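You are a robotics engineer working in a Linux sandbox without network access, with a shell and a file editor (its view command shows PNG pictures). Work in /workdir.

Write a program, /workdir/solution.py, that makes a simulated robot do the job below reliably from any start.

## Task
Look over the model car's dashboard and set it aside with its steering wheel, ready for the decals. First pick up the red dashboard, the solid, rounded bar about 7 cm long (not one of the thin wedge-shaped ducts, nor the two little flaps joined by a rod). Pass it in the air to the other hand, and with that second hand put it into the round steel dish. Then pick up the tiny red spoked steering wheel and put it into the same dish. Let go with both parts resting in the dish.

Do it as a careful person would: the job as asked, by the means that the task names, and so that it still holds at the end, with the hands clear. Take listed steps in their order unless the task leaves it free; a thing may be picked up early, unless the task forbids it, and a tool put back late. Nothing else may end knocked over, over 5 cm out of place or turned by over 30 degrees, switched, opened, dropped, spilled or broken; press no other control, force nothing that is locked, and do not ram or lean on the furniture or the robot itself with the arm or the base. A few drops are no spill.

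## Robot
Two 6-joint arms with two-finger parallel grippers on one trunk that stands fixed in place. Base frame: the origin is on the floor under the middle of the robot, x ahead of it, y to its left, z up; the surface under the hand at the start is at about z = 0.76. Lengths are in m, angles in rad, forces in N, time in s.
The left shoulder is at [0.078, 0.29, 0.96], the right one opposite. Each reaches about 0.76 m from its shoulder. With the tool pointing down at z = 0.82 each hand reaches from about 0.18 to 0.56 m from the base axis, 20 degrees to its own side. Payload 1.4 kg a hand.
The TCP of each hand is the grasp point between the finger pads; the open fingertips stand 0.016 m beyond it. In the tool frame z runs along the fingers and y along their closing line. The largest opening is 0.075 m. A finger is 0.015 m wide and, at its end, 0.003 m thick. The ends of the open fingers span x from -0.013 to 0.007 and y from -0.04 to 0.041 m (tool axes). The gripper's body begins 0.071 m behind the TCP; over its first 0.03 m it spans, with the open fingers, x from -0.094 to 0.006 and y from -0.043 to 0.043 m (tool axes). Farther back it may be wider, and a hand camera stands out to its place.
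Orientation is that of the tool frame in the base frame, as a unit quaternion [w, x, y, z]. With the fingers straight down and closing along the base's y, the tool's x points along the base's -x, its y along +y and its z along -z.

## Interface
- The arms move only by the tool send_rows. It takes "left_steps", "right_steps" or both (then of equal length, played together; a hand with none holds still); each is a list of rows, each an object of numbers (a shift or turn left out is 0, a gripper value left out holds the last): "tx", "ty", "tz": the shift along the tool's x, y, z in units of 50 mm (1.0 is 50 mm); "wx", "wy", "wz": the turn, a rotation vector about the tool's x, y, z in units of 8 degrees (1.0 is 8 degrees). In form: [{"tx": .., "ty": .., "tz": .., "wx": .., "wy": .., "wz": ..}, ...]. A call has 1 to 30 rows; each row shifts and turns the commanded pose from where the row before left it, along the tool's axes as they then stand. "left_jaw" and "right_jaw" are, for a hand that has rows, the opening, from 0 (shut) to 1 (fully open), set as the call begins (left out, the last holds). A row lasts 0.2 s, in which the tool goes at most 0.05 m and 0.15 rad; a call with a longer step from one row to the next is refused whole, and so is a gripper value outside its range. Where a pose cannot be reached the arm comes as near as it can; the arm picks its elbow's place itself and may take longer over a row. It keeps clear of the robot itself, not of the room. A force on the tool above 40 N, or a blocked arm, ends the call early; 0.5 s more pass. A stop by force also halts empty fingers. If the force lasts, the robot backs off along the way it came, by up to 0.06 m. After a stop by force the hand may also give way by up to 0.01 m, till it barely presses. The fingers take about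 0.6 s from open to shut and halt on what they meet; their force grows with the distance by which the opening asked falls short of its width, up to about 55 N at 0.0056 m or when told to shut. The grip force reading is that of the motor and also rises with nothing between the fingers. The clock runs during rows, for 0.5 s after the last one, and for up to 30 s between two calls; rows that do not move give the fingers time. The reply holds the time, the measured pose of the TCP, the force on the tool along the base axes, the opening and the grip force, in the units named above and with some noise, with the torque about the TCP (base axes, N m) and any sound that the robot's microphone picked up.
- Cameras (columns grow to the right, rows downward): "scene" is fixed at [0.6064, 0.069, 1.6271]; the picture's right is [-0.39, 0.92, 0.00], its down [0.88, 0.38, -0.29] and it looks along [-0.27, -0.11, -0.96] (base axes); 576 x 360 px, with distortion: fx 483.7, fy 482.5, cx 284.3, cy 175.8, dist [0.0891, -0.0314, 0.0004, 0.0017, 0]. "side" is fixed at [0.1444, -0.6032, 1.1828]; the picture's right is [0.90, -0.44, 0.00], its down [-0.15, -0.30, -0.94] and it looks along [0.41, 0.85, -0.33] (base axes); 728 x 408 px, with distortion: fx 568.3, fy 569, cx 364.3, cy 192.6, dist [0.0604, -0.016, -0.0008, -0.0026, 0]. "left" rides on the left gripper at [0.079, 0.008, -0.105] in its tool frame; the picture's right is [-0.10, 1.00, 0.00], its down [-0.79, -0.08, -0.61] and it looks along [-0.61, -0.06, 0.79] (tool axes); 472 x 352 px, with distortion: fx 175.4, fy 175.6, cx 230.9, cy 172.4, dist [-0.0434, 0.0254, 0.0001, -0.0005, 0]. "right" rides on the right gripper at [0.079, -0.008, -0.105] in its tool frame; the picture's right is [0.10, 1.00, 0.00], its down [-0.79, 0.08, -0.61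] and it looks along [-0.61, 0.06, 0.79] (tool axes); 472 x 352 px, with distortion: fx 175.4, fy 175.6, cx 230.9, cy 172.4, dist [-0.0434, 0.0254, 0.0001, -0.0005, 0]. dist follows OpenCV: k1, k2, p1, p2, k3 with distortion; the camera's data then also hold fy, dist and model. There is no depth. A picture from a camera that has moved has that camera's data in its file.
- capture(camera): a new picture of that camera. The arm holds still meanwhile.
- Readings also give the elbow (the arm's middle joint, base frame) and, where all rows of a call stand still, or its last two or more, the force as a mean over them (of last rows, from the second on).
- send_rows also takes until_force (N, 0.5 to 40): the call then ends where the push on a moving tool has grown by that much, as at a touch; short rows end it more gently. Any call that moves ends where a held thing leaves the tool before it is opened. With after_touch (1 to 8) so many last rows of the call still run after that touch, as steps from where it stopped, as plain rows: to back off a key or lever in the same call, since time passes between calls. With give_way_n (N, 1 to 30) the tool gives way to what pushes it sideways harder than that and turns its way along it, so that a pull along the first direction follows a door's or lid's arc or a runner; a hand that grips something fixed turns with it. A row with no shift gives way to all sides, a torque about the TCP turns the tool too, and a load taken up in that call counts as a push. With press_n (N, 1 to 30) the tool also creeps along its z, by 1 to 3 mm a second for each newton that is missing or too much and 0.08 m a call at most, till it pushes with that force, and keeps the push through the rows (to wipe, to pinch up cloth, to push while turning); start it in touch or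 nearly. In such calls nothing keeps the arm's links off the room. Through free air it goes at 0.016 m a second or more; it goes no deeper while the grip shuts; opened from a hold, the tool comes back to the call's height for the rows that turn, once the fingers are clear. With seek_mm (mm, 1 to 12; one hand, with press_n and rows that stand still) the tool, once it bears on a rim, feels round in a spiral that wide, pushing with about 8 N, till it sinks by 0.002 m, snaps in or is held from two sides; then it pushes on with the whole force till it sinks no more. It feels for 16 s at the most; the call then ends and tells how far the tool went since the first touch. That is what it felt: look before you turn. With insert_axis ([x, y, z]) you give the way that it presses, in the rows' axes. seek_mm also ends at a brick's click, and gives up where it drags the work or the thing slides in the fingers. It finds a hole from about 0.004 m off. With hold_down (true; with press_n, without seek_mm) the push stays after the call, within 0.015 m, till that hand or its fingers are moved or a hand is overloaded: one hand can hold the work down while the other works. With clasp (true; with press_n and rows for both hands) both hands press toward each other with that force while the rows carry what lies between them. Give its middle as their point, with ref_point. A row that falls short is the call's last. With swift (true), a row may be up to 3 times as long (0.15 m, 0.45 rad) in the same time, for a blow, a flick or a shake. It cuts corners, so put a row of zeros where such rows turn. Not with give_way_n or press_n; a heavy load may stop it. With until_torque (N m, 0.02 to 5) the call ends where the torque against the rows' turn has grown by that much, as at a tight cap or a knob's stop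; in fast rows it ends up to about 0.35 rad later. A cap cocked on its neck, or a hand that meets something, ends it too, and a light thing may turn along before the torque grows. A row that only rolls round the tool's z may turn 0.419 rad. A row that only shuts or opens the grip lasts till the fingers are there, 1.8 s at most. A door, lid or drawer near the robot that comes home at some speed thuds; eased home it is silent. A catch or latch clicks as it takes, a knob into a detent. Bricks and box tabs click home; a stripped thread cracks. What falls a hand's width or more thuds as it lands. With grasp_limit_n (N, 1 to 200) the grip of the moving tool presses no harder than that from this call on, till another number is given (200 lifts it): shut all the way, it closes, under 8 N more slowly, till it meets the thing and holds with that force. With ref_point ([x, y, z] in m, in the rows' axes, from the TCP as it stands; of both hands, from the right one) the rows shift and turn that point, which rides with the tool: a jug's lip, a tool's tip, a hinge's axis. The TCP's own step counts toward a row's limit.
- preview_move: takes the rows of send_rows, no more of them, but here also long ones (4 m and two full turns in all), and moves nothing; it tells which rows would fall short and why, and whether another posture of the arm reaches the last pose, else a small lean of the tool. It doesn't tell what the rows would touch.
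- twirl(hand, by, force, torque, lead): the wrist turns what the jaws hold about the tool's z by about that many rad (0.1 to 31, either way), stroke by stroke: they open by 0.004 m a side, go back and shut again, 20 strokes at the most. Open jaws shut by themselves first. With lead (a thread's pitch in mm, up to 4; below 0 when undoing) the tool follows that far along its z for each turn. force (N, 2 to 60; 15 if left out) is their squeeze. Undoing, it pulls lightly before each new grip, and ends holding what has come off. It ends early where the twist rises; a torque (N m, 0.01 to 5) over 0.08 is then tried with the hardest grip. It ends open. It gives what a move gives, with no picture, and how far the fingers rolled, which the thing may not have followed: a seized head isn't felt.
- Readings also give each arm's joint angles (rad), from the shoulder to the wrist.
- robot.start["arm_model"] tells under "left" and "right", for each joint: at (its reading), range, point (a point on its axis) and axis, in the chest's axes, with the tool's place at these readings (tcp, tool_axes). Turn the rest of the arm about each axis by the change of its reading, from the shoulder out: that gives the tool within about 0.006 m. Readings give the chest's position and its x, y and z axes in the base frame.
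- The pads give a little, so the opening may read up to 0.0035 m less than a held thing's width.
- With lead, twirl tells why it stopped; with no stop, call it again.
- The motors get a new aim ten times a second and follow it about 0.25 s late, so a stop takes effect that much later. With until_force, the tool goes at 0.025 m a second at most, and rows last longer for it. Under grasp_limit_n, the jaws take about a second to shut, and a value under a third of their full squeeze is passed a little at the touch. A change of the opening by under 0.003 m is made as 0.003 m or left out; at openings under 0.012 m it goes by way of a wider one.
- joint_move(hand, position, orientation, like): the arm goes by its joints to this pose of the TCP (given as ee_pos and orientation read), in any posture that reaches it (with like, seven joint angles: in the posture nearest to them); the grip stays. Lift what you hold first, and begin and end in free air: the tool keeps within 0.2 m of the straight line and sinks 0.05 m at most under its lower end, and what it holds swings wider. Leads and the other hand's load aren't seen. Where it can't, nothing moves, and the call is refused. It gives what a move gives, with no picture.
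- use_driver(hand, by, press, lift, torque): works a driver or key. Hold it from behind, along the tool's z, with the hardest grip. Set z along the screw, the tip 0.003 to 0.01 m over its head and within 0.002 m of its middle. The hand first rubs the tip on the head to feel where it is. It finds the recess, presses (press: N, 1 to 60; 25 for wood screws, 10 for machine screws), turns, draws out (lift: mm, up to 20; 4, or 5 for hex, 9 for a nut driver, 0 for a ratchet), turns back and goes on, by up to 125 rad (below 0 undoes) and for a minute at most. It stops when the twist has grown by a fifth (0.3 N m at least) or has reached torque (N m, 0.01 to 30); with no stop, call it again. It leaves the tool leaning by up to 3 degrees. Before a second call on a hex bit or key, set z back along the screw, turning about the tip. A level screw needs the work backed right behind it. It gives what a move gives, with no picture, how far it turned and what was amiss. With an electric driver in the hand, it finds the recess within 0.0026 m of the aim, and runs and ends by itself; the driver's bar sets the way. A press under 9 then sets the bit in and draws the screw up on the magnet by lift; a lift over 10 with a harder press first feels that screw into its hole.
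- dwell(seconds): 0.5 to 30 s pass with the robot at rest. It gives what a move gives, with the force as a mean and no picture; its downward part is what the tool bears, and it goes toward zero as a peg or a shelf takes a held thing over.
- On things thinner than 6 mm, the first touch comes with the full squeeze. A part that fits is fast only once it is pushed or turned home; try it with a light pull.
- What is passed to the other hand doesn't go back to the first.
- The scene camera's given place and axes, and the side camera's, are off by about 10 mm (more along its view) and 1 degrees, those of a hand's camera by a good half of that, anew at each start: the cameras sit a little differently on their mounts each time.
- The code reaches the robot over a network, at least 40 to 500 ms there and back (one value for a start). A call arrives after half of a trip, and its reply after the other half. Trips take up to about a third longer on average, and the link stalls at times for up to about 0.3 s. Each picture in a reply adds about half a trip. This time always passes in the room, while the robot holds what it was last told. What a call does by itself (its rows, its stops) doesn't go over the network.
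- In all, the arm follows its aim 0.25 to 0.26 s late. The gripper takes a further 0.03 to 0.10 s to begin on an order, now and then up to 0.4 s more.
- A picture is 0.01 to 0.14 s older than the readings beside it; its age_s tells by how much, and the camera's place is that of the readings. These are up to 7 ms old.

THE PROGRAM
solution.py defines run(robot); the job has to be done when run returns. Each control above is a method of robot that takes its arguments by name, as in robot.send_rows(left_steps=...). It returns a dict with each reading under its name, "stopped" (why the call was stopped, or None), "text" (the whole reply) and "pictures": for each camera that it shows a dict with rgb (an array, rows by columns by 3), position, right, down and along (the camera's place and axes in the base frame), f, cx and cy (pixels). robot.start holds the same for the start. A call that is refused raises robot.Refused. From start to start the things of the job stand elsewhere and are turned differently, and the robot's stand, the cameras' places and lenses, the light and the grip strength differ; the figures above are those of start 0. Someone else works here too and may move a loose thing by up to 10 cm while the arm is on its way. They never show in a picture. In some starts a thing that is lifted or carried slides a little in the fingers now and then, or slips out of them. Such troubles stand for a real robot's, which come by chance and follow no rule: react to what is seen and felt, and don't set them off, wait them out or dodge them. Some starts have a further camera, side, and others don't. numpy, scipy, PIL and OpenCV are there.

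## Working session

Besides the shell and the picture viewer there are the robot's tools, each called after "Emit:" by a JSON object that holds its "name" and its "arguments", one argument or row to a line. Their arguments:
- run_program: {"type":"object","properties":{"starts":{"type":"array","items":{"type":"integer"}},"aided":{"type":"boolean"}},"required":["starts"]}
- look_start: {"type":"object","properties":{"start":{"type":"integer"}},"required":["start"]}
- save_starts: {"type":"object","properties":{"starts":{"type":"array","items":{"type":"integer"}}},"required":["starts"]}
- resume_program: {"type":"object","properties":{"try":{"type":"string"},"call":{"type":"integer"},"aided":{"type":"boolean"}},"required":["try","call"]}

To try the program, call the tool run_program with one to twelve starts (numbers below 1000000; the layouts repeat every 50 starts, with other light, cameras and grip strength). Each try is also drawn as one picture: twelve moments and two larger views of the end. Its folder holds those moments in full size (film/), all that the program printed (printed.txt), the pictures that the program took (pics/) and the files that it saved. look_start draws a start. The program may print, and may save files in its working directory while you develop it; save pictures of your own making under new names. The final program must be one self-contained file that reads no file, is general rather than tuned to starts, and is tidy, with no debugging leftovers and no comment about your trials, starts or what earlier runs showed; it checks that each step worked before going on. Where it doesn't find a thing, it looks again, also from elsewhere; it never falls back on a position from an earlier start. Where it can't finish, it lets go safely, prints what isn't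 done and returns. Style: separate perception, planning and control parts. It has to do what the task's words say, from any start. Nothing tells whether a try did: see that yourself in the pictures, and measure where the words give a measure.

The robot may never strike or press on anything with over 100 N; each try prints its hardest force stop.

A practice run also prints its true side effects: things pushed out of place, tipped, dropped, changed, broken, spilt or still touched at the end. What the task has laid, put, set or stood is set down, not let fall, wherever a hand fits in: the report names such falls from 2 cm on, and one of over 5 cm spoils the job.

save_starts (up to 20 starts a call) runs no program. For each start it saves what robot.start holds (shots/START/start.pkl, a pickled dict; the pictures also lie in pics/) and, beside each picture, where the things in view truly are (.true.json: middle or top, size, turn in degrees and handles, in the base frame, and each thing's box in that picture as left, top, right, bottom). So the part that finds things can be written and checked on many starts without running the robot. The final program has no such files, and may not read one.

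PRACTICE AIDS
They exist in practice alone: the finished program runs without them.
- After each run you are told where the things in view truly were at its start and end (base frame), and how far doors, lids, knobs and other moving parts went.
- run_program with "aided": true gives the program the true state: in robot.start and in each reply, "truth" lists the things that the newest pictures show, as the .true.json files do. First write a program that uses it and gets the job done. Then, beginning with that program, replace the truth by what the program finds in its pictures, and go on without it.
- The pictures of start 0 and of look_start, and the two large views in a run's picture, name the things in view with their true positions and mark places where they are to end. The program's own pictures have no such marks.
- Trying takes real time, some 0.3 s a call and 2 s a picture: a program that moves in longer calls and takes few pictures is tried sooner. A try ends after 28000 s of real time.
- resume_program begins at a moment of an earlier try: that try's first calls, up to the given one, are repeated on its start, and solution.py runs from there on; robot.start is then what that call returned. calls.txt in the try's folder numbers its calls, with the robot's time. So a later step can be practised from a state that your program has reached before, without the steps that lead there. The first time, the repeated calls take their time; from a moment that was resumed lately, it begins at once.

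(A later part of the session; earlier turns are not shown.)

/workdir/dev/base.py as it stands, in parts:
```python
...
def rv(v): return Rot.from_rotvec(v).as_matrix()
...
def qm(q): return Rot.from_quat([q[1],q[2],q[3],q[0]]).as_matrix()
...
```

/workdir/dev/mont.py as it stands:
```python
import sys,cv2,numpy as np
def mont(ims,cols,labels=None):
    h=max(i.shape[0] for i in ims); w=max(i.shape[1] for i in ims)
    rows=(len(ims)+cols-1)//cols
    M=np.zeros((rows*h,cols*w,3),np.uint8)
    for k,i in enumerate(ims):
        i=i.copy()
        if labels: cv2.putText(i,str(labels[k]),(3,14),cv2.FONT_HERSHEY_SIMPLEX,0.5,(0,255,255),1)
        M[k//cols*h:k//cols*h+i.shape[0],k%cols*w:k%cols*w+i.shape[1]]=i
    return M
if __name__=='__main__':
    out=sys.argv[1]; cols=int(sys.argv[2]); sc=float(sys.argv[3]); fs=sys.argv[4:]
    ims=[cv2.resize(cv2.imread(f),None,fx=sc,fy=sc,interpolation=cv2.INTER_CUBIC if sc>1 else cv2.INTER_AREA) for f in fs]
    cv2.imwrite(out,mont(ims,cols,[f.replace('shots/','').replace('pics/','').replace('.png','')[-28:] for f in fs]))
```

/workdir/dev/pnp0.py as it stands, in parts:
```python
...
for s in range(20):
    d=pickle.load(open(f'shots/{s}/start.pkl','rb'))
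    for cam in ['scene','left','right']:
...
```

Emit:
{"name": "run_program", "arguments": {
  "starts": [0,3,7],
  "aided": true
}}

```text
start 0: the program ran to its end; ended at 123 s after 113 calls; force stops 0; side effects: none; picture: runs/003_start0/film.png
truly, at the start (base frame, m): red dashboard middle [0.486, 0.079, 0.765], turned 161.0 degrees; steel parts dish middle [0.586, -0.059, 0.768], turned 66.0 degrees; red steering wheel middle [0.491, -0.034, 0.762], turned -2.0 degrees; tweezers leaf middle [0.551, -0.25, 0.763], turned to -0.0 degrees (shut 0.0, open 4.0); steel tweezers middle [0.556, -0.25, 0.764], turned -90.0 degrees; red cabin tub middle [0.606, 0.102, 0.771], turned -70.0 degrees
truly, at the end (base frame, m): red dashboard middle [0.486, 0.079, 0.765], turned 161.0 degrees; steel parts dish middle [0.586, -0.059, 0.768], turned 66.0 degrees; red steering wheel middle [0.491, -0.034, 0.762], turned -2.0 degrees; red cabin tub middle [0.606, 0.102, 0.771], turned -70.0 degrees; steel tweezers middle [0.556, -0.25, 0.764], turned -90.0 degrees; tweezers leaf middle [0.551, -0.25, 0.763], turned to -0.0 degrees (shut 0.0, open 4.0); small clear bag middle [0.73, 0.038, 0.763]; red headlamp cover pair middle [0.758, 0.025, 0.761], turned -99.0 degrees; grey brake disc middle [0.768, 0.024, 0.762], turned -110.0 degrees; black chassis pan middle [0.767, -0.105, 0.77], turned -90.0 degrees; red car seat middle [0.725, 0.251, 0.771], turned -150.0 degrees; toothpick middle [0.787, 0.03, 0.766], turned -171.0 degrees; toothpick middle [0.793, 0.012, 0.761], turned -106.0 degrees; left-hand red intake duct middle [0.747, 0.215, 0.765], turned -52.0 degrees
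truly, parts that move: tweezers leaf turns from 0 (shut) to 4 (open) degrees: -0 at the start, -0 to -0 on the way, -0 at the end
[ 0.3997 -0.1503  0.8494] err [-0.3 -0.3 -0.6] [-0.1  0.1 -0.1] F [1.2, 0.2, -1.8] w 0.075 g 0.2 None []
go right t 74.9 p [ 0.3997 -0.1007  0.8505] err [-0.3 -0.7  0.5] [-0.1 -0.2  0. ] F [-4.3, -3.1, -0.1] w 0.075 g 0.1 None []
go right t 77.4 p [ 0.4002 -0.1502  0.8499] err [ 0.2 -0.2 -0.1] [ 0.   0.  -0.1] F [2.9, 2.5, -0.6] w 0.075 g 0.2 None []
go right t 81.0 p [ 0.4003 -0.1498  0.8495] err [ 0.3  0.2 -0.5] [-0.1  0.1 -0.3] F [5.7, 2.5, -0.1] w 0.075 g 0.1 None []
go right t 87.5 p [ 0.3995 -0.1502  0.8499] err [-0.5 -0.2 -0.1] [ 0.2 -0.   0.2] F [2.7, 0.5, -0.6] w 0.075 g 0.0 None []
go right t 91.4 p [ 0.4794 -0.0995  0.8506] err [-0.6  0.5  0.6] [-0.1 -0.   0. ] F [-4.1, -0.7, -0.1] w 0.075 g 0.0 None []
go right t 94.2 p [ 0.5497 -0.0505  0.8492] err [-0.3 -0.5 -0.8] [-0.   0.2 -0. ] F [-2.4, -1.8, 0.5] w 0.075 g 0.2 None []
go right t 98.7 p [ 0.3277 -0.1498  0.8494] err [-2.3  0.2 -0.6] [-0.   0.6 -0.2] F [-0.1, 0.5, -1.8] w 0.075 g 0.0 None []
go right t 102.4 p [ 0.2492 -0.4198  0.9502] err [-0.8  0.2  0.2] [-0.2  0.   0. ] F [-2.2, 1.9, -1.8] w 0.075 g 0.1 None []
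go left t 106.5 p [0.36   0.0194 0.86  ] err [ 0.  -0.6  0. ] [-0.1  0.   0. ] F [-1.3, 0.2, 0.7] w 0.0149 g 0.0 None []
go right t 111.2 p [ 0.3003 -0.1493  0.9502] err [0.3 0.7 0.2] [0.4 0.1 0.2] F [-2.4, -3.1, -1.2] w 0.0307 g 0.1 None []
go right t 115.2 p [ 0.3013 -0.0112  0.9163] err [-0.1  0.3 -0.3] [0.2 0.3 0.4] F [-1.4, 0.1, 1.9] w 0.0307 g 0.0 None []
go right t 118.8 p [0.3162 0.0145 0.8888] err [0.7 1.5 0.5] [-0.  -0.4 -0. ] F [-2.0, -2.8, 1.4] w 0.0307 g 0.0 None []
go right t 122.3 p [0.3318 0.0405 0.8632] err [2.1 3.  3.2] [ 0.6 -0.4 -0.1] F [0.7, -0.1, 1.8] w 0.0307 g 0.0 None []
time: 122.3
left_ee_pos: [0.3599, 0.0189, 0.8597]
left_orientation: [-0.1, 0.24, 0.892, -0.37]
left_contact_force: [-2.8, 1.6, 1.6]
left_wrist_torque: [0.04, -0.04, -0.08]
left_width: 0.0149
left_grip_force: 0.0
left_joint angles: [0.469, 0.82, 0.0, 1.351, 1.026, 0.785, -0.079]
left_elbow: [0.2499, 0.204, 1.1399]
right_ee_pos: [0.3318, 0.0405, 0.8632]
right_orientation: [-0.375, 0.89, -0.239, 0.101]
right_contact_force: [0.7, -0.1, 1.8]
right_wrist_torque: [-0.08, 0.01, -0.05]
right_width: 0.0307
right_grip_force: 0.0
right_joint angles: [0.979, 0.258, 0.0, 2.372, -0.284, 1.524, -1.616]
right_elbow: [0.1089, -0.2271, 1.2151]
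right joints allow a turn about the tool's z of: [3.84, -0.349]
chest position: [0.0, -0.0001, 0.9601]
chest axes: [[1.0, 0.0, 0.0], [0.0, 1.0, 0.0], [0.0, 0.0, 1.0]]

start 3: the program ran to its end; ended at 114 s after 108 calls; force stops 0; side effects: dashboard was dragged, not carried; picture: runs/003_start3/film.png
truly, at the start (base frame, m): red dashboard middle [0.429, 0.166, 0.765], turned -149.0 degrees; steel parts dish middle [0.579, -0.03, 0.768], turned 105.0 degrees; red steering wheel middle [0.505, -0.228, 0.762], turned -55.0 degrees; tweezers leaf middle [0.551, -0.25, 0.763], turned to -0.0 degrees (shut 0.0, open 4.0); steel tweezers middle [0.556, -0.25, 0.764], turned -90.0 degrees; red cabin tub middle [0.606, 0.102, 0.771], turned -70.0 degrees
truly, at the end (base frame, m): red dashboard middle [0.49, 0.097, 0.765], turned -171.0 degrees; steel parts dish middle [0.579, -0.03, 0.768], turned 105.0 degrees; red steering wheel middle [0.505, -0.228, 0.762], turned -55.0 degrees; red cabin tub middle [0.606, 0.102, 0.771], turned -70.0 degrees; steel tweezers middle [0.556, -0.25, 0.764], turned -90.0 degrees; tweezers leaf middle [0.551, -0.25, 0.763], turned to -0.0 degrees (shut 0.0, open 4.0); small clear bag middle [0.73, 0.038, 0.763]; red headlamp cover pair middle [0.758, 0.025, 0.761], turned -99.0 degrees; grey brake disc middle [0.768, 0.024, 0.762], turned -110.0 degrees; red car seat middle [0.725, 0.251, 0.771], turned -150.0 degrees; black chassis pan middle [0.767, -0.105, 0.77], turned -90.0 degrees; toothpick middle [0.787, 0.03, 0.766], turned -171.0 degrees; left-hand red intake duct middle [0.747, 0.215, 0.765], turned -52.0 degrees; toothpick middle [0.793, 0.012, 0.761], turned -106.0 degrees; toothpick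 middle [0.798, 0.086, 0.761], turned -100.0 degrees
truly, parts that move: tweezers leaf turns from 0 (shut) to 4 (open) degrees: -0 at the start, -0 to -0 on the way, -0 at the end
63.7 p [ 0.4003 -0.1493  0.85  ] err [0.3 0.7 0. ] [ 0.  -0.1  0. ] F [1.0, 0.2, -0.7] w 0.075 g 0.1 None []
go right t 66.1 p [ 0.4004 -0.0995  0.8504] err [0.4 0.5 0.4] [-0.1  0.3 -0.1] F [-4.1, -3.2, 0.4] w 0.075 g 0.1 None []
go right t 69.5 p [ 0.3995 -0.1504  0.8485] err [-0.5 -0.4 -1.5] [-0.   0.1  0. ] F [0.9, 1.3, -1.8] w 0.075 g 0.1 None []
go right t 73.1 p [ 0.4004 -0.1502  0.8493] err [ 0.4 -0.2 -0.7] [ 0.   0.  -0.3] F [3.7, 1.2, -1.0] w 0.075 g 0.1 None []
go right t 79.5 p [ 0.3995 -0.1496  0.8495] err [-0.5  0.4 -0.5] [0.1 0.1 0.3] F [1.4, 0.4, -1.2] w 0.075 g 0.1 None []
go right t 84.3 p [ 0.48   -0.1004  0.8501] err [ 0.  -0.4  0.1] [-0.   0.2 -0.3] F [-6.7, -3.2, -0.4] w 0.075 g 0.1 None []
go right t 86.8 p [ 0.5501 -0.0497  0.8496] err [ 0.1  0.3 -0.4] [-0.1 -0.2  0.2] F [-10.2, -5.8, -0.6] w 0.075 g 0.1 None []
go right t 90.2 p [ 0.3298 -0.1497  0.8497] err [-0.2  0.3 -0.3] [-0.1  0.3 -0. ] F [2.7, 0.7, -0.4] w 0.075 g 0.0 None []
go right t 94.8 p [ 0.2508 -0.4207  0.951 ] err [ 0.8 -0.7  1. ] [-0.1 -0.1  0. ] F [1.4, 0.1, -0.5] w 0.075 g 0.0 None []
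go left t 98.8 p [0.3599 0.0202 0.8595] err [-0.1  0.2 -0.5] [0.1 0.1 0.1] F [-3.3, 1.7, -0.5] w 0.0145 g 0.1 None []
go right t 102.5 p [ 0.2994 -0.15    0.9499] err [-0.6  0.  -0.1] [ 0.2 -0.1 -0.6] F [-2.9, -2.7, -1.5] w 0.0304 g 0.0 None []
go right t 106.5 p [ 0.3013 -0.0118  0.9158] err [-0.1 -0.3 -0.8] [-0.   0.1 -0.1] F [-0.1, 0.2, 2.2] w 0.0304 g 0.1 None []
go right t 109.8 p [0.317  0.0152 0.8914] err [1.5 2.2 3.1] [ 0.7 -0.1  0.2] F [-0.1, 1.0, 1.4] w 0.0304 g 0.1 None []
go right t 113.4 p [0.3303 0.0383 0.8606] err [0.6 0.8 0.6] [ 0.1  0.  -0.1] F [-2.3, -3.2, 0.5] w 0.0304 g 0.1 None []
time: 113.4
left_ee_pos: [0.3599, 0.0198, 0.8595]
left_orientation: [-0.1, 0.238, 0.893, -0.369]
left_contact_force: [-2.7, 2.0, -0.6]
left_wrist_torque: [0.05, -0.05, -0.02]
left_width: 0.0145
left_grip_force: 0.1
left_joint angles: [0.468, 0.822, 0.0, 1.351, 1.028, 0.787, -0.077]
left_elbow: [0.2502, 0.204, 1.1401]
right_ee_pos: [0.3303, 0.0383, 0.8606]
right_orientation: [-0.37, 0.892, -0.24, 0.099]
right_contact_force: [-2.3, -3.2, 0.5]
right_wrist_torque: [-0.02, 0.04, 0.01]
right_width: 0.0304
right_grip_force: 0.1
right_joint angles: [0.979, 0.258, 0.0, 2.375, -0.276, 1.522, -1.616]
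right_elbow: [0.109, -0.227, 1.2151]
right joints allow a turn about the tool's z of: [3.84, -0.349]
chest position: [0.0001, 0.0, 0.96]
chest axes: [[1.0, 0.0, 0.0], [0.0, 1.0, 0.0], [0.0, 0.0, 1.0]]

start 7: the program ran to its end; ended at 168 s after 115 calls; force stops 0; side effects: none; picture: runs/003_start7/film.png
truly, at the start (base frame, m): red dashboard middle [0.448, 0.146, 0.765], turned -125.0 degrees; steel parts dish middle [0.539, -0.018, 0.768], turned 101.0 degrees; red steering wheel middle [0.452, 0.021, 0.762], turned -124.0 degrees; red cabin tub middle [0.556, 0.152, 0.771], turned -70.0 degrees; tweezers leaf middle [0.501, -0.2, 0.763], turned to -0.0 degrees (shut 0.0, open 4.0); steel tweezers middle [0.506, -0.2, 0.764], turned -90.0 degrees; grey sanding stick middle [0.515, 0.5, 0.762], turned -86.0 degrees; red car seat middle [0.675, 0.301, 0.771], turned -150.0 degrees; left-hand red intake duct middle [0.697, 0.265, 0.765], turned -52.0 degrees; small clear bag middle [0.68, 0.088, 0.763]
truly, at the end (base frame, m): red dashboard middle [0.448, 0.146, 0.765], turned -125.0 degrees; steel parts dish middle [0.539, -0.018, 0.768], turned 101.0 degrees; red steering wheel middle [0.452, 0.021, 0.762], turned -124.0 degrees; red cabin tub middle [0.556, 0.152, 0.771], turned -70.0 degrees; steel tweezers middle [0.506, -0.2, 0.764], turned -90.0 degrees; tweezers leaf middle [0.501, -0.2, 0.763], turned to -0.0 degrees (shut 0.0, open 4.0); small clear bag middle [0.68, 0.088, 0.763]; red headlamp cover pair middle [0.708, 0.075, 0.761], turned -99.0 degrees; black chassis pan middle [0.717, -0.055, 0.77], turned -90.0 degrees; grey brake disc middle [0.718, 0.074, 0.762], turned -110.0 degrees; toothpick middle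 [0.737, 0.08, 0.766], turned -171.0 degrees; toothpick middle [0.743, 0.062, 0.761], turned -106.0 degrees; toothpick middle [0.748, 0.136, 0.761], turned -100.0 degrees; black rear subframe middle [0.777, 0.091, 0.763], turned -110.0 degrees; red car seat middle [0.675, 0.301, 0.771], turned -150.0 degrees; left-hand red intake duct middle [0.697, 0.265, 0.765], turned -52.0 degrees
truly, parts that move: tweezers leaf turns from 0 (shut) to 4 (open) degrees: -0 at the start, -0 to -0 on the way, -0 at the end
.8505] err [-0.7  0.1  0.5] [-0.1 -0.1  0.1] F [-3.7, -1.5, -1.6] w 0.075 g 0.0 None []
go right t 97.5 p [ 0.4001 -0.1002  0.8501] err [ 0.1 -0.2  0.1] [0.1 0.  0. ] F [-4.3, -2.7, -1.2] w 0.075 g 0.1 None []
go right t 101.2 p [ 0.3999 -0.1507  0.8495] err [-0.1 -0.7 -0.5] [-0.   0.1  0.1] F [7.1, 2.7, -0.8] w 0.075 g 0.1 None []
go right t 106.0 p [ 0.4003 -0.1509  0.8498] err [ 0.3 -0.9 -0.2] [-0.1 -0.1 -0.1] F [5.1, 1.4, -0.8] w 0.075 g 0.0 None []
go right t 112.5 p [ 0.4    -0.1507  0.8495] err [ 0.  -0.7 -0.5] [-0.1 -0.1  0. ] F [2.3, 2.0, -1.2] w 0.075 g 0.1 None []
go right t 119.1 p [ 0.4803 -0.1005  0.8494] err [ 0.3 -0.5 -0.6] [-0.1 -0.1 -0.2] F [-5.3, -1.8, -0.5] w 0.075 g 0.0 None []
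go right t 124.4 p [ 0.5528 -0.0486  0.8491] err [ 2.8  1.4 -0.9] [ 0.2 -0.3 -0.2] F [2.4, 0.7, 1.9] w 0.075 g 0.1 None []
go right t 130.5 p [ 0.3294 -0.1508  0.8503] err [-0.6 -0.8  0.3] [ 0.1  0.1 -0.2] F [-1.2, 0.8, -0.9] w 0.075 g 0.0 None []
go right t 136.8 p [ 0.25   -0.4192  0.9491] err [ 0.   0.8 -0.9] [ 0.5 -0.1 -0.1] F [2.0, -0.2, 0.9] w 0.075 g 0.0 None []
go left t 142.8 p [0.3618 0.0191 0.8577] err [ 1.8 -0.9 -2.3] [-0.   0.2  0.1] F [3.4, 0.9, 0.1] w 0.0156 g 0.2 None []
go right t 149.6 p [ 0.3001 -0.1498  0.9499] err [ 0.1  0.2 -0.1] [0.  0.2 0.2] F [-2.7, -3.4, -1.0] w 0.0304 g 0.1 None []
go right t 154.2 p [ 0.3019 -0.0118  0.9161] err [ 0.5 -0.3 -0.5] [ 0.  -0.2 -0.2] F [-0.1, 0.2, 2.2] w 0.0304 g 0.1 None []
go right t 159.8 p [0.3161 0.0137 0.8897] err [0.6 0.7 1.4] [ 0.1 -0.2  0.1] F [-1.7, -3.5, 0.0] w 0.0304 g 0.0 None []
go right t 165.4 p [0.3295 0.0392 0.8608] err [-0.2  1.7  0.8] [ 0.2 -0.   0. ] F [-0.9, -3.0, 1.5] w 0.0304 g 0.0 None []
time: 165.4
left_ee_pos: [0.3608, 0.019, 0.8575]
left_orientation: [-0.101, 0.238, 0.892, -0.371]
left_contact_force: [2.1, -0.2, -0.2]
left_wrist_torque: [0.03, -0.03, 0.02]
left_width: 0.0156
left_grip_force: 0.1
left_joint angles: [0.468, 0.829, 0.0, 1.346, 1.025, 0.784, -0.079]
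left_elbow: [0.252, 0.2028, 1.1382]
right_ee_pos: [0.3295, 0.0392, 0.8608]
right_orientation: [-0.371, 0.892, -0.239, 0.099]
right_contact_force: [-0.9, -3.0, 1.5]
right_wrist_torque: [-0.06, 0.03, 0.04]
right_width: 0.0304
right_grip_force: 0.0
right_joint angles: [0.983, 0.258, 0.0, 2.375, -0.281, 1.525, -1.616]
right_elbow: [0.1081, -0.2271, 1.2149]
right joints allow a turn about the tool's z of: [3.84, -0.349]
chest position: [-0.0001, 0.0001, 0.9599]
chest axes: [[1.0, 0.0, 0.0], [0.0, 1.0, 0.0], [0.0, 0.0, 1.0]]
```

```bash
cd /workdir; python3 - <<'E'
import pickle
L=pickle.load(open('runs/003_start3/log.pkl','rb'))
last=None
for i,(n,k,o) in enumerate(L[:16]):
    t=[t for t in o.get('truth',[]) if t['name']=='red dashboard']
    print(i,n,o.get('time'),o.get('left_ee_pos'),t[0]['centre'] if t else None)
E
python3 dev/mont.py dev/m.png 4 1.0 $(for s in 0 3 7; do ls runs/003_start$s/pics/*.png | tail -8 | sed -n '1p;3p;5p;6p'; done);  python3 dev/mont.py dev/m2.png 2 1.2 $(for s in 0 3 7; do ls runs/003_start$s/pics/*.png | tail -2; done)
```

```text
0 start 0.0 [0.3038, 0.1423, 1.0046] [0.429, 0.166, 0.765]
1 send_rows 2.4 [0.2506, 0.4224, 0.9539] [0.429, 0.166, 0.765]
2 send_rows 3.4 [0.25, 0.4191, 0.9494] [0.429, 0.166, 0.765]
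3 send_rows 4.4 [0.2497, 0.4195, 0.9494] [0.429, 0.166, 0.765]
4 send_rows 6.6 [0.2496, 0.4196, 0.9493] [0.429, 0.166, 0.765]
5 send_rows 7.6 [0.2497, 0.4195, 0.9493] [0.429, 0.166, 0.765]
6 capture None None [0.429, 0.166, 0.765]
7 capture None None [0.429, 0.166, 0.765]
8 send_rows 10.4 [0.3998, 0.1495, 0.901] [0.429, 0.166, 0.765]
9 send_rows 11.4 [0.3996, 0.1501, 0.8993] [0.429, 0.166, 0.765]
10 capture None None [0.429, 0.166, 0.765]
11 send_rows 12.7 [0.4022, 0.1485, 0.8548] [0.429, 0.166, 0.765]
12 send_rows 13.8 [0.3989, 0.1509, 0.8482] [0.429, 0.166, 0.765]
13 send_rows 14.8 [0.3984, 0.1501, 0.8485] [0.429, 0.166, 0.765]
14 capture None None [0.429, 0.166, 0.765]
15 send_rows 15.9 [0.4031, 0.1495, 0.8138] [0.466, 0.125, 0.765]
```

View /workdir/dev/m.png

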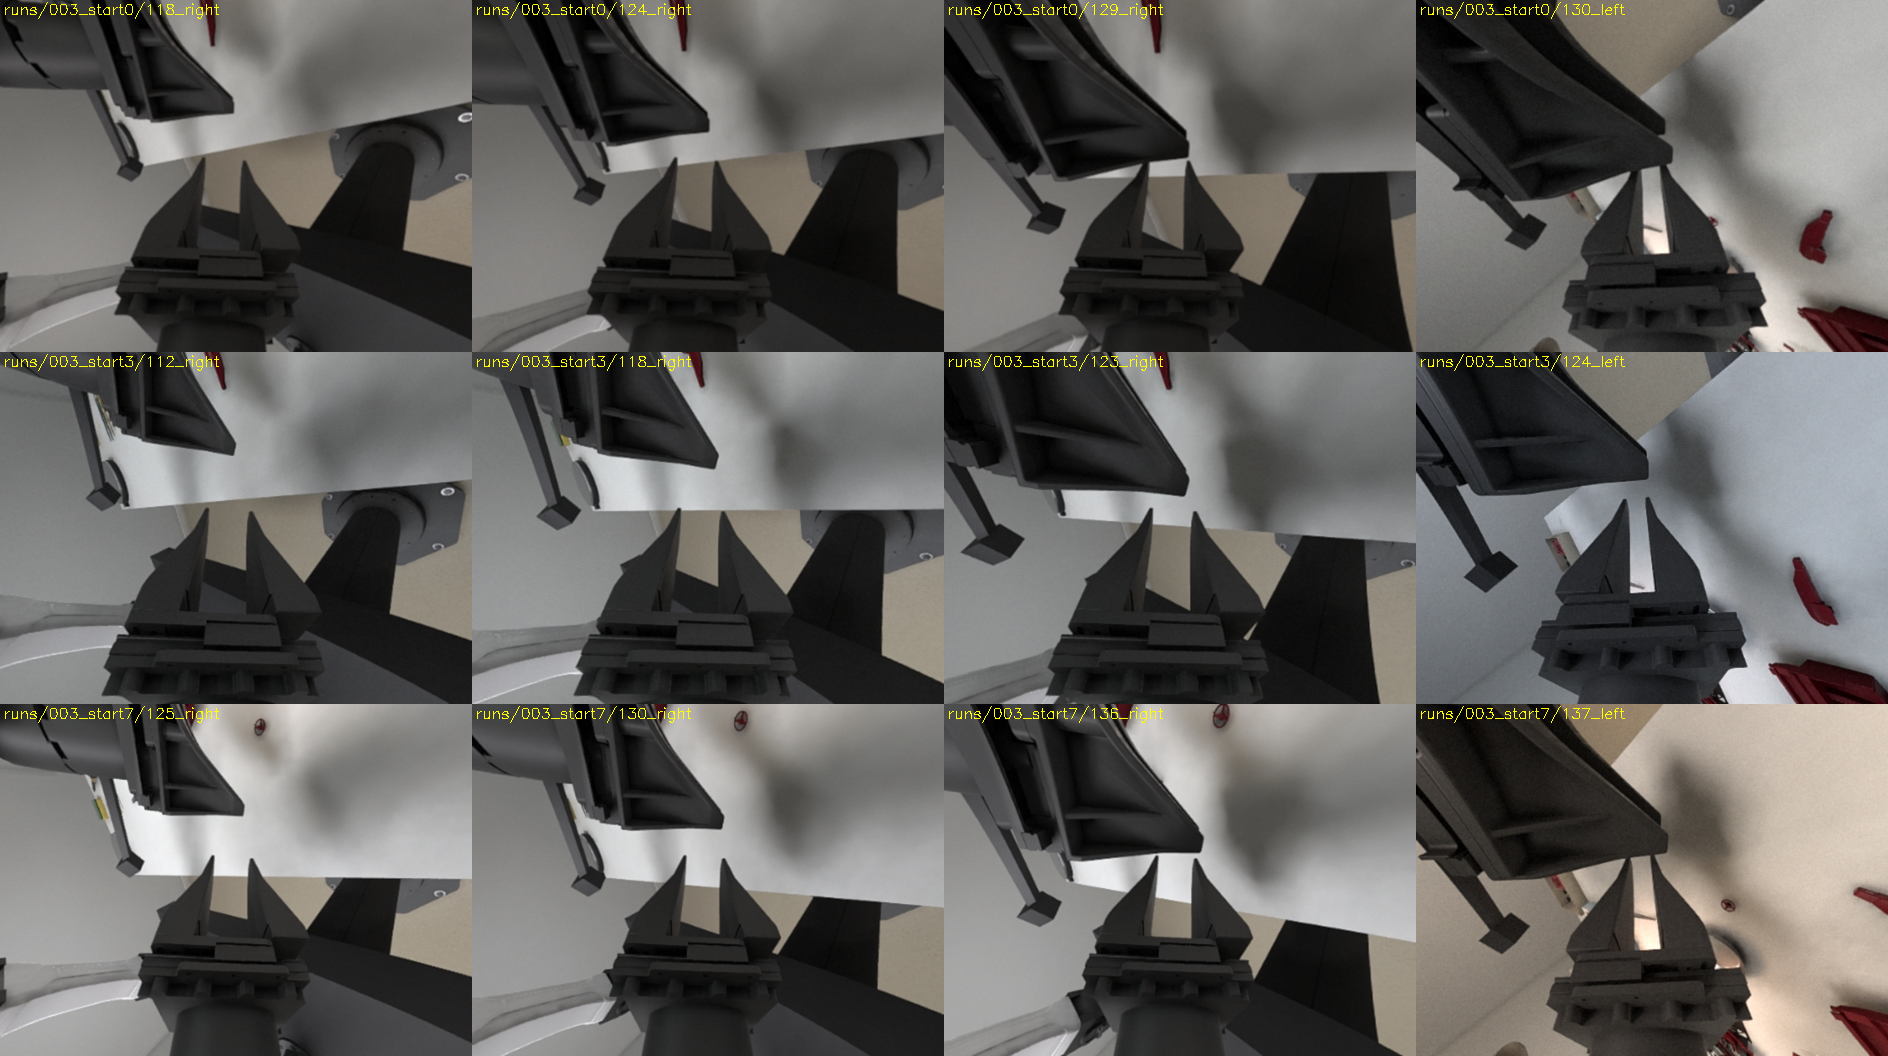

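View /workdir/dev/m2.png

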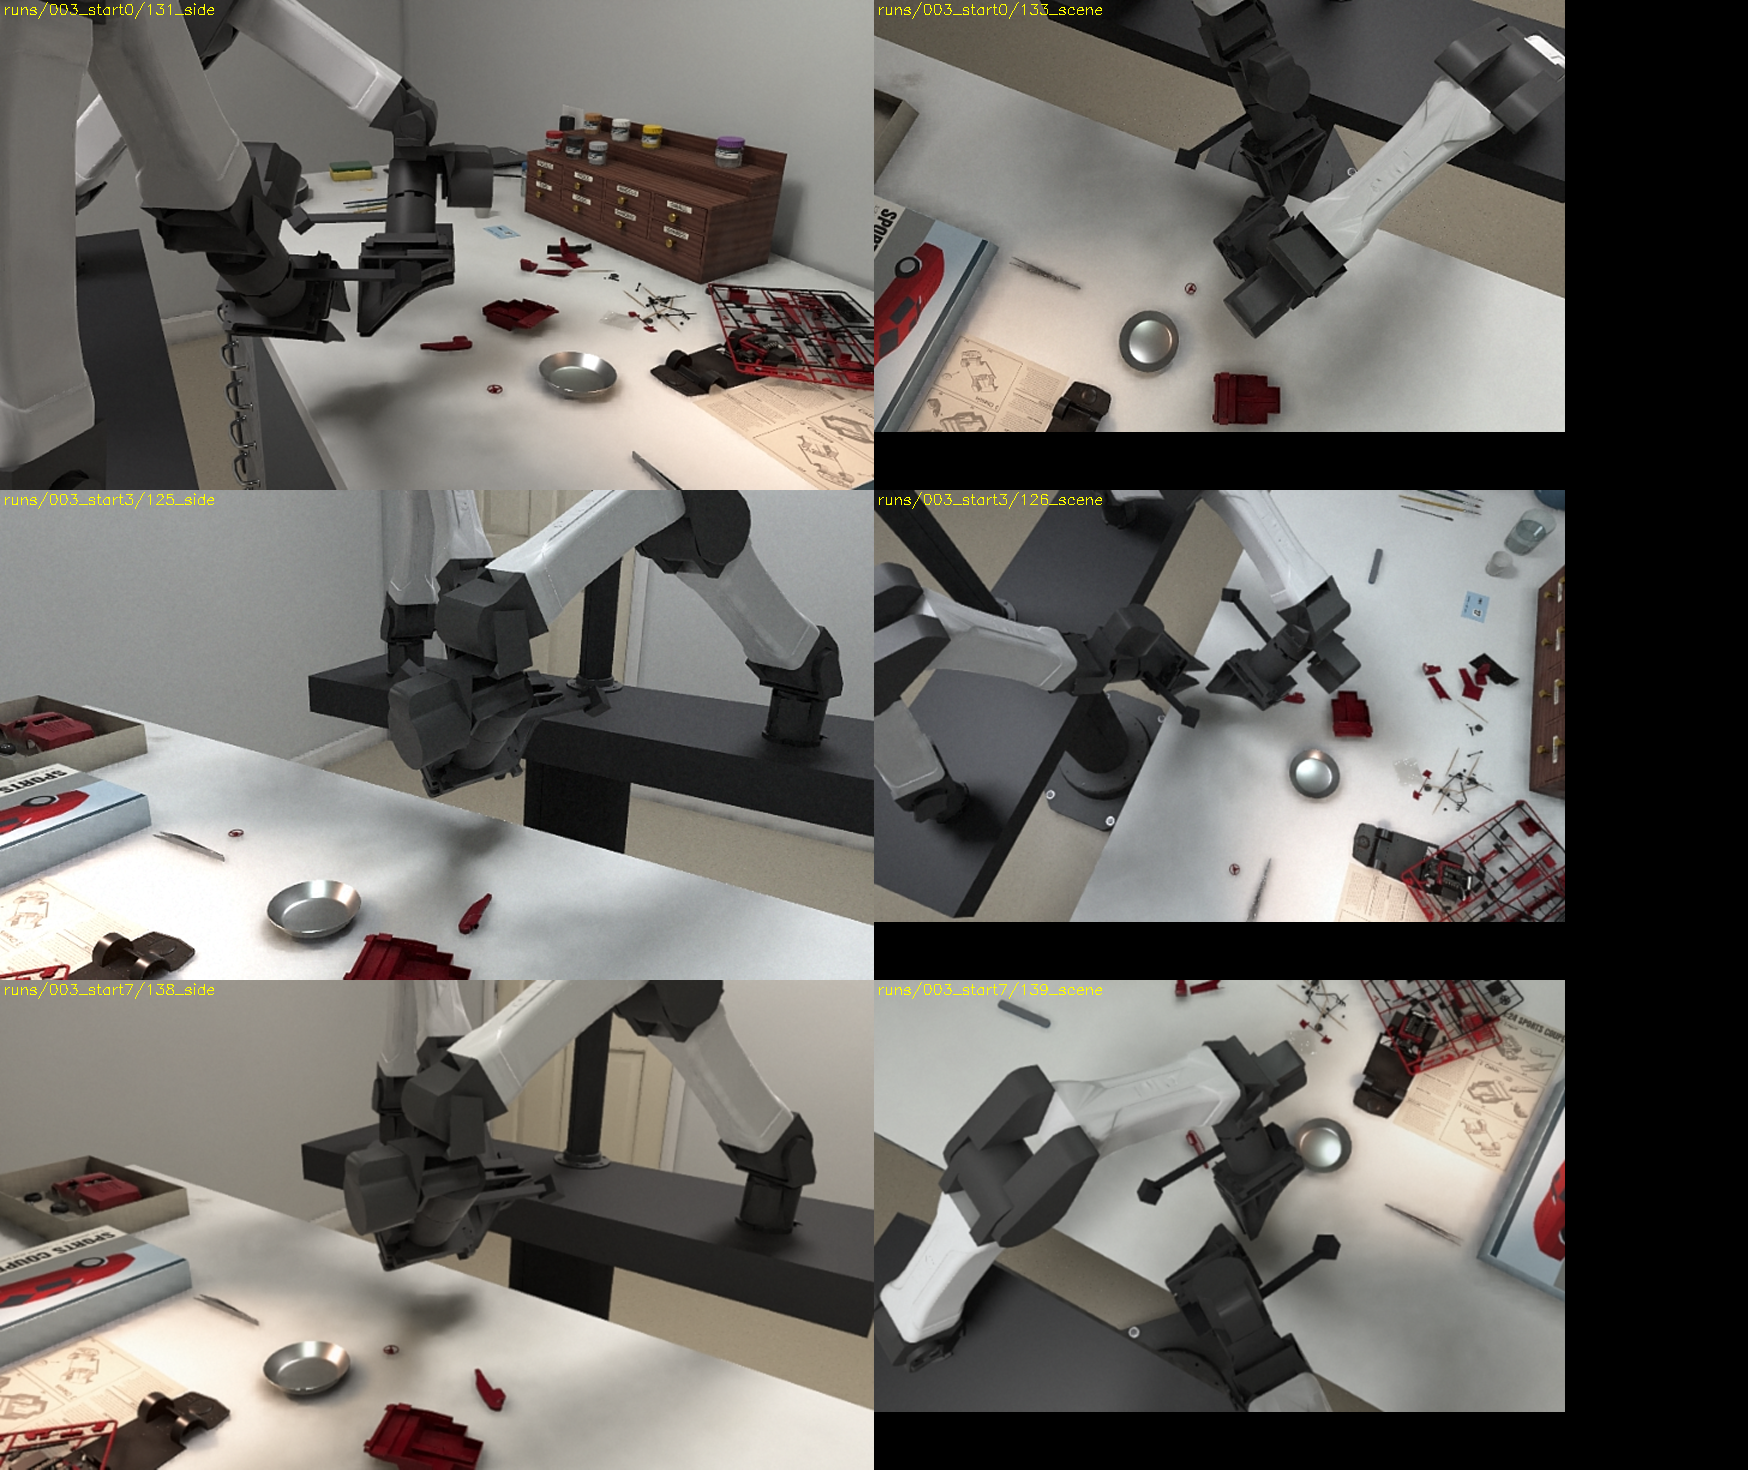

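```bash
cd /workdir; cat > dev/fing.py <<'E'
import sys,glob; sys.path.insert(0,'dev')
from base import *
from mont import mont
from scipy.optimize import least_squares
from scipy.ndimage import map_coordinates, gaussian_filter
K=np.array([[175.4,0,230.9],[0,175.6,172.4],[0,0,1]]); DI=np.array([-0.0434,0.0254,0.0001,-0.0005,0])
def proj(Q):
    x=Q[...,0]/Q[...,2];y=Q[...,1]/Q[...,2];r=x*x+y*y;k=1+DI[0]*r+DI[1]*r*r
    return np.stack([K[0,0]*(x*k+2*DI[2]*x*y+DI[3]*(r+2*x*x))+K[0,2],K[1,1]*(y*k+DI[2]*(r+2*y*y)+2*DI[3]*x*y)+K[1,2]],-1)
def pics(f):
    L=pickle.load(open(f,'rb')); o=None
    for n,k,r in L:
        if 'time' in r: o=r
        for c,p in r.get('pictures',{}).items(): yield c,p,o,r.get('truth')
def mount(p,o,h):
    R=qm(o[h+'_orientation']); return R.T@(p['position']-o[h+'_ee_pos']),R.T@np.stack([p['right'],p['down'],p['along']],1)
if __name__=='__main__':
    for c,p,o,_ in pics('runs/003_start0/log.pkl'):
        if c in('left','right'):
            t,R=mount(p,o,c); print(c,t*1000,R[:,0],R[:,2],o[c+'_width'])
    ims=[]
    for s in (0,7):
        P=[(c,p,o) for c,p,o,_ in pics(f'runs/003_start{s}/log.pkl') if c=='left']
        for c,p,o in (P[1],P[-3]):
            im=p['rgb'][140:300,90:400,::-1]; im=(255*(im/255.)**0.6).astype(np.uint8)
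            ims.append(cv2.resize(im,None,fx=3,fy=3,interpolation=cv2.INTER_CUBIC))
    cv2.imwrite('dev/m.png',mont(ims,2))
E
python3 dev/fing.py | cut -c1-130
```

```text
right [  80.195    -6.823  -104.5971] [0.0989 0.9951 0.0006] [-0.6096  0.0601  0.7905] 0.075
left [  79.6203    7.4073 -104.4159] [-0.0963  0.9954  0.0019] [-0.6089 -0.0604  0.7909] 0.075
left [  79.6082    7.2961 -104.286 ] [-0.0971  0.9953  0.0011] [-0.6099 -0.0604  0.7901] 0.075
left [  79.4793    7.313  -104.3963] [-0.0975  0.9953  0.0007] [-0.6078 -0.0601  0.7918] 0.075
left [  79.4945    7.3287 -104.6461] [-0.0976  0.9952  0.0003] [-0.6092 -0.0599  0.7907] 0.075
left [  79.511     7.359  -104.7193] [-0.0965  0.9953  0.0012] [-0.608  -0.0599  0.7917] 0.075
left [  79.4711    7.7086 -104.7086] [-0.0972  0.9953  0.0016] [-0.6081 -0.0608  0.7916] 0.075
left [  79.2788    7.4762 -104.7049] [-0.097   0.9953 -0.    ] [-0.6089 -0.0593  0.791 ] 0.075
left [  79.8271    7.9964 -104.5682] [-0.0979  0.9952 -0.0002] [-0.6085 -0.0597  0.7913] 0.075
left [  78.9449    7.3877 -104.3623] [-0.0986  0.9952  0.0005] [-0.6087 -0.0606  0.791 ] 0.075
left [  79.2949    7.4359 -104.6913] [-0.098   0.9953  0.0002] [-0.6074 -0.0601  0.7921] 0.075
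left [  79.9195    7.4986 -104.4902] [-0.0966  0.9954  0.0013] [-0.6098 -0.0602  0.7902] 0.075
left [  79.5726    7.4269 -104.348 ] [-0.0975  0.9953  0.001 ] [-0.6093 -0.0604  0.7906] 0.075
right [  79.5711   -6.5504 -104.5862] [0.0984 0.9951 0.0001] [-0.6088  0.06    0.7911] 0.075
right [  79.2562   -6.5642 -104.453 ] [0.0973 0.9952 0.0006] [-0.6082  0.0589  0.7915] 0.075
right [  79.6511   -6.3718 -104.9053] [ 0.0975  0.9953 -0.0003] [-0.6085  0.0599  0.7913] 0.075
right [  79.4268   -6.4645 -104.806 ] [0.097  0.9952 0.    ] [-0.609   0.0594  0.791 ] 0.075
right [  79.8122   -6.8004 -104.6695] [ 0.099   0.995  -0.0014] [-0.6084  0.0616  0.7912] 0.075
right [  79.1239   -6.4223 -104.7   ] [0.0979 0.9951 0.0001] [-0.6078  0.0597  0.7918] 0.075
right [  80.2405   -7.0561 -105.0701] [0.0995 0.995  0.0008] [-0.6089  0.0602  0.791 ] 0.075
right [  78.2155   -6.6582 -104.6224] [ 0.0974  0.9952 -0.    ] [-0.6085  0.0595  0.7914] 0.075
right [  79.3045   -6.5044 -104.706 ] [0.0982 0.9951 0.0006] [-0.6091  0.0597  0.7908] 0.075
right [  79.1328   -6.6357 -105.0746] [0.0994 0.995  0.0002] [-0.6076  0.0605  0.792 ] 0.075
right [  79.1174   -6.2885 -104.4928] [0.0974 0.9953 0.0001] [-0.6095  0.0596  0.7906] 0.075
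right [  77.6547   -8.2504 -104.3414] [ 0.0992  0.9951 -0.0018] [-0.6084  0.0621  0.7912] 0.0307
left [  79.7326    7.6164 -104.1112] [-0.0961  0.9954  0.001 ] [-0.6103 -0.0598  0.79  ] 0.0149
right [  78.1026   -8.1415 -104.3157] [ 0.0965  0.9953 -0.0013] [-0.6104  0.0602  0.7899] 0.0307
left [  79.7326    7.6164 -104.1112] [-0.0963  0.9953  0.0011] [-0.6101 -0.0599  0.7901] 0.0149
right [  77.8248   -8.2041 -103.9385] [ 0.097   0.9952 -0.0004] [-0.6097  0.0598  0.7904] 0.0307
left [  79.7327    7.5456 -104.1818] [-0.0964  0.9954  0.0012] [-0.61   -0.0601  0.7901] 0.0149
```

View /workdir/dev/m.png

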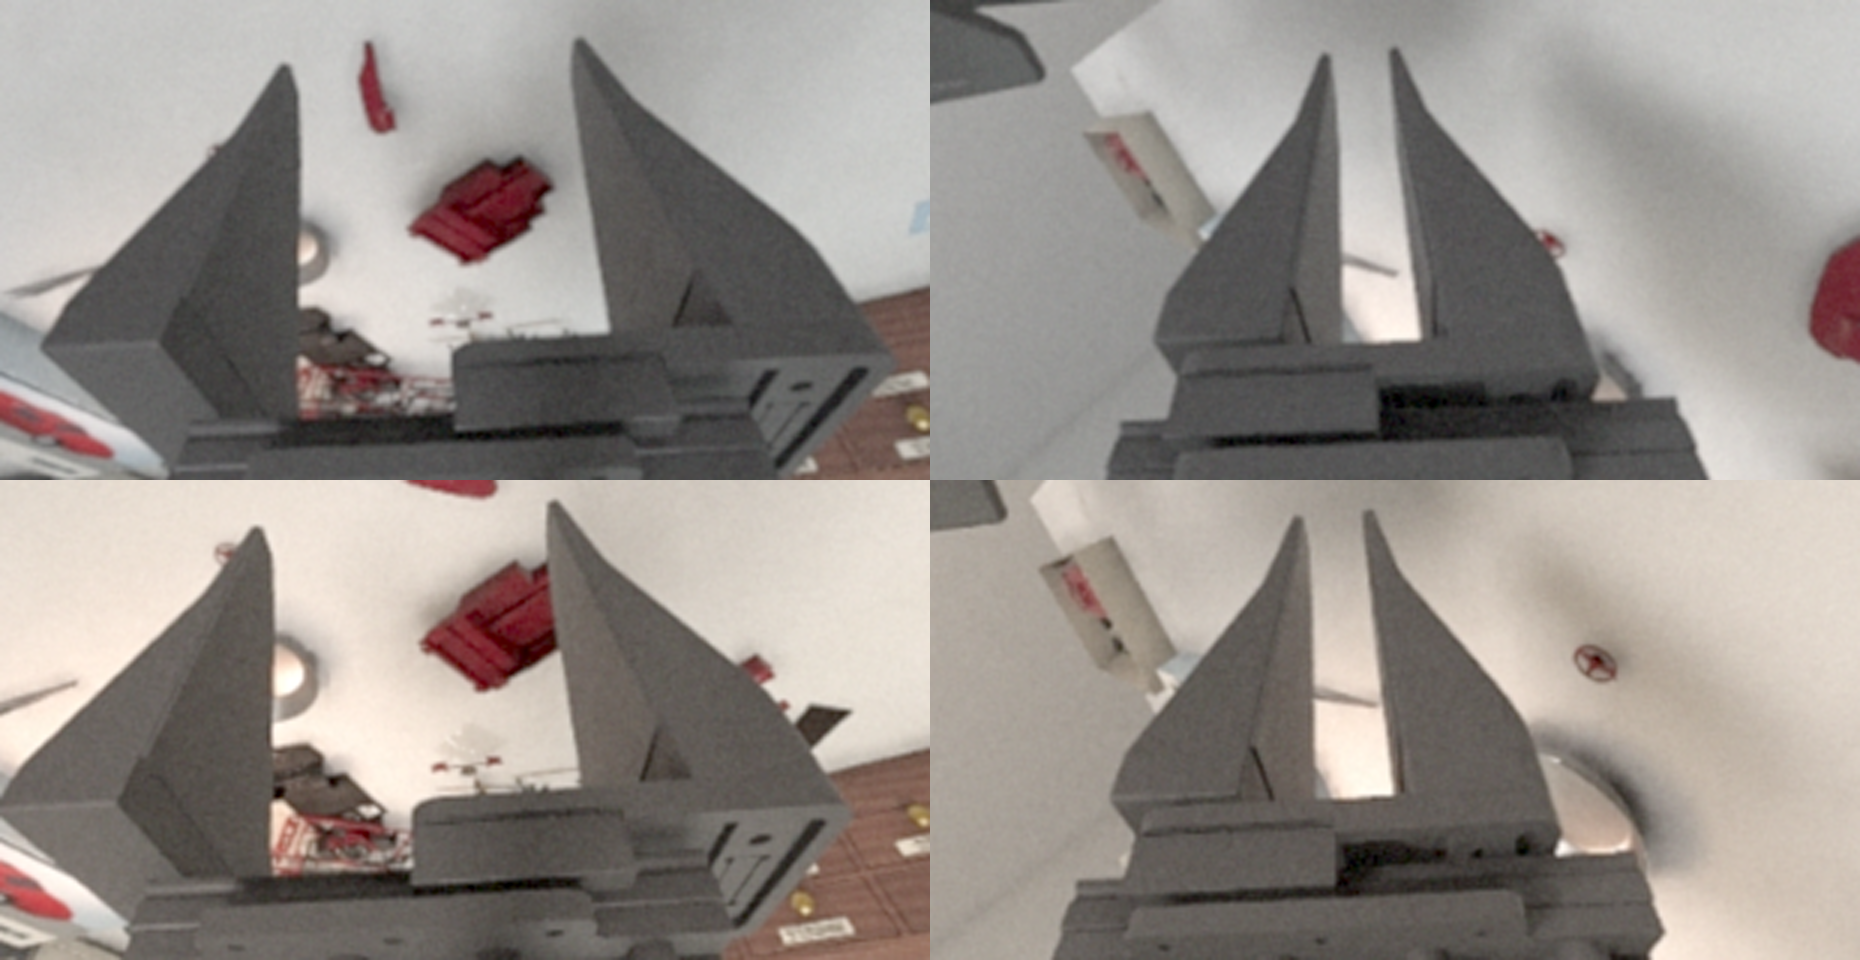

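```bash
cd /workdir; cat > dev/fing2.py <<'E'
import sys; sys.path.insert(0,'dev')
from fing import *
import scipy.sparse as sp
def nominal(h):
    s=1 if h=='left' else -1
    al=np.array([-0.609,-0.06*s,0.791]); al/=np.linalg.norm(al); r=np.array([-0.0976*s,0.9952,0]); r-=al*(r@al); r/=np.linalg.norm(r)
    return np.array([0.0793,0.0078*s,-0.1046]),np.stack([r,np.cross(al,r),al],1)
V=[]
for s in range(20):
    d=pickle.load(open(f'shots/{s}/start.pkl','rb'))
    for h in('left','right'): V.append(((s,h),d['pictures'][h]['rgb'],0.075))
for f in glob.glob('runs/003_start*/log.pkl'):
    s=int(f.split('start')[1].split('/')[0])
    for c,p,o,_ in pics(f):
        if c in('left','right') and (o[c+'_width']<0.07 or o[c+'_ee_pos'][2]<0.82): V.append(((s,c),p['rgb'],o[c+'_width']))
keys=sorted({v[0] for v in V}); G=[gaussian_filter(v[1].max(2).astype(float),0.6) for v in V]
M0=np.array([[-30,0,-25],[-4,0,16],[4,0,16],[4,2,16],[6,8,-5],[6,26,-35]])/1000.
NS=[14,2,1,6,10]
def samples(M,w):
    P=[];T=[]
    for sg in(1,-1):
        A=(M+[0,w/2,0])*[1,sg,1]
        for i,n in enumerate(NS):
            f=(np.arange(n)+.5)/n; P.append(A[i]+f[:,None]*(A[i+1]-A[i])); T.append(np.tile((A[i+1]-A[i])*sg,(n,1)))
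    return np.vstack(P),np.vstack(T)
def view(M,w,h,x):
    t,R=nominal(h); t=t+x[:3]; R=rv(x[3:])@R
    P,T=samples(M,w); u=proj((P-t)@R); d=proj((P+T*1e-3-t)@R)-u; d/=np.linalg.norm(d,axis=1)[:,None]
    return u,np.c_[d[:,1],-d[:,0]]
def search(g,u,n,r):
    s=np.arange(-r,r+.01,.25); pts=u[:,None]+s[None,:,None]*n[:,None]
    I=map_coordinates(g,[pts[...,1],pts[...,0]],order=3,mode='nearest'); d=np.gradient(I,axis=1)*4
    k=d[:,1:-1].argmax(1)+1; i=np.arange(len(u)); a,b,c=d[i,k-1],d[i,k],d[i,k+1]
    off=s[k]+.25*np.clip(.5*(a-c)/(a-2*b+c-1e-9),-1,1)
    return u+off[:,None]*n,(b>12)*1.
X=np.zeros((len(keys),6)); M=M0.copy()
for j,k in enumerate(keys):
    i=[i for i,v in enumerate(V) if v[0]==k][0]; best=-1e9; g=np.log(G[i]+10)
    R=nominal(k[1])[1]
    for a in np.arange(-14,15,1.5):
      for b in np.arange(-14,15,2.):
        for c in (-8,-4,0,4,8):
            x=np.r_[R@[a,b,c]/1000,0,0,0]; u,n=view(M,0.075,k[1],x)
            f=lambda p: map_coordinates(g,[p[:,1],p[:,0]],order=1)
            sc=(f(u+2*n)-f(u-2*n)).sum()
            if sc>best: best=sc;X[j]=x
for it,r in enumerate((4,3,2,2,1.5)):
    obs=[]
    for v,g in zip(V,G):
        u,n=view(M,v[2],v[0][1],X[keys.index(v[0])]); obs.append(search(g,u,n,r))
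    SM=np.array([[20,.5,.05],[3,.5,.3],[2,.5,.05],[2,2,.05],[1.5,5,10],[1.5,10,.05]])/1000
    def res(z):
        M=z[:18].reshape(6,3); X=z[19:].reshape(-1,6); o=[]
        for v,(e,w) in zip(V,obs):
            u,n=view(M,v[2],v[0][1],X[keys.index(v[0])]); o.append(w*(((e-u)*n).sum(1)-z[18]*100)/0.3)
        return np.concatenate(o+[(X/[.004,.004,.004,.007,.007,.007]).ravel(),((M-M0)/SM).ravel(),[(M[2,0]-M[3,0])/1e-4,z[18]*100/0.1]])
    ns=2*sum(NS); S=sp.lil_matrix((ns*len(V)+X.size+20,19+X.size)); S[:,:19]=1
    for i,v in enumerate(V): j=keys.index(v[0]); S[i*ns:(i+1)*ns,19+6*j:25+6*j]=1
    for j in range(X.size): S[ns*len(V)+j,19+j]=1
    o=least_squares(res,np.r_[M.ravel(),0,X.ravel()],loss='soft_l1',jac_sparsity=S,x_scale=0.001,max_nfev=25)
    M=o.x[:18].reshape(6,3); X=o.x[19:].reshape(-1,6); r_=o.fun[:ns*len(V)].reshape(len(V),ns)*.3
    print(it,np.median(np.abs(r_[r_!=0])),o.x[18]*100)
print((M*1000).round(2)); print('mean',X.mean(0)*1000,'std',X.std(0)*1000,'max',np.abs(X).max(0)*1000); print(np.median(r_,0).round(2))
pickle.dump((M,dict(zip(keys,X))),open('dev/fing.pkl','wb'))
ims=[]
for i in (0,5,14,25,len(V)-1,len(V)-2):
    v=V[i]; im=cv2.resize(v[1][140:260,140:330,::-1],None,fx=3,fy=3,interpolation=cv2.INTER_CUBIC)
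    for p in view(M,v[2],v[0][1],X[keys.index(v[0])])[0]: cv2.circle(im,tuple(np.round((p-[140,140]+.5)*3-.5).astype(int)),1,(0,255,0),-1)
    ims.append(im)
cv2.imwrite('dev/m.png',mont(ims,3))
E
time python3 dev/fing2.py
```

```text
0 0.12919267417214794 0.2465796234213522
1 0.07529166432303044 -0.08672043222117778
2 0.07512943416918538 -0.1964234869476379
3 0.0747654604284009 -0.18403732275728693
4 0.07460495591368288 -0.17688997176252635
[[-41.31   1.36 -25.  ]
 [ -6.37  -0.39  14.5 ]
 [  5.65   0.13  16.01]
 [  5.68   2.88  16.  ]
 [  5.88   7.59 -11.37]
 [  6.04  17.27 -35.  ]]
mean [-0.4468 -0.2163  0.0672 -3.3839 -0.2115 -1.868 ] std [4.9379 3.5486 5.5895 5.489  5.4029 4.2787] max [11.2684  9.5476 12.0657 14.1078 12.4255 11.6113]
[-0.14 -0.07 -0.04 -0.    0.02  0.08  0.14  0.19  0.23  0.26  0.1  -0.03 -0.2  -0.37 -0.05  0.01 -0.    0.02  0.    0.01  0.01  0.01  0.02  0.05 -0.    0.01  0.   -0.01 -0.01 -0.01  0.01 -0.01  0.01
 -0.15 -0.12 -0.07 -0.05 -0.01  0.04  0.08  0.16  0.19  0.23  0.14 -0.09 -0.23 -0.36  0.01  0.01  0.   -0.02 -0.   -0.02 -0.02 -0.03 -0.03  0.02 -0.03 -0.06 -0.04 -0.02 -0.01 -0.01  0.   -0.   -0.  ]
real	0m56.039s
user	0m55.835s
sys	0m0.360s
```

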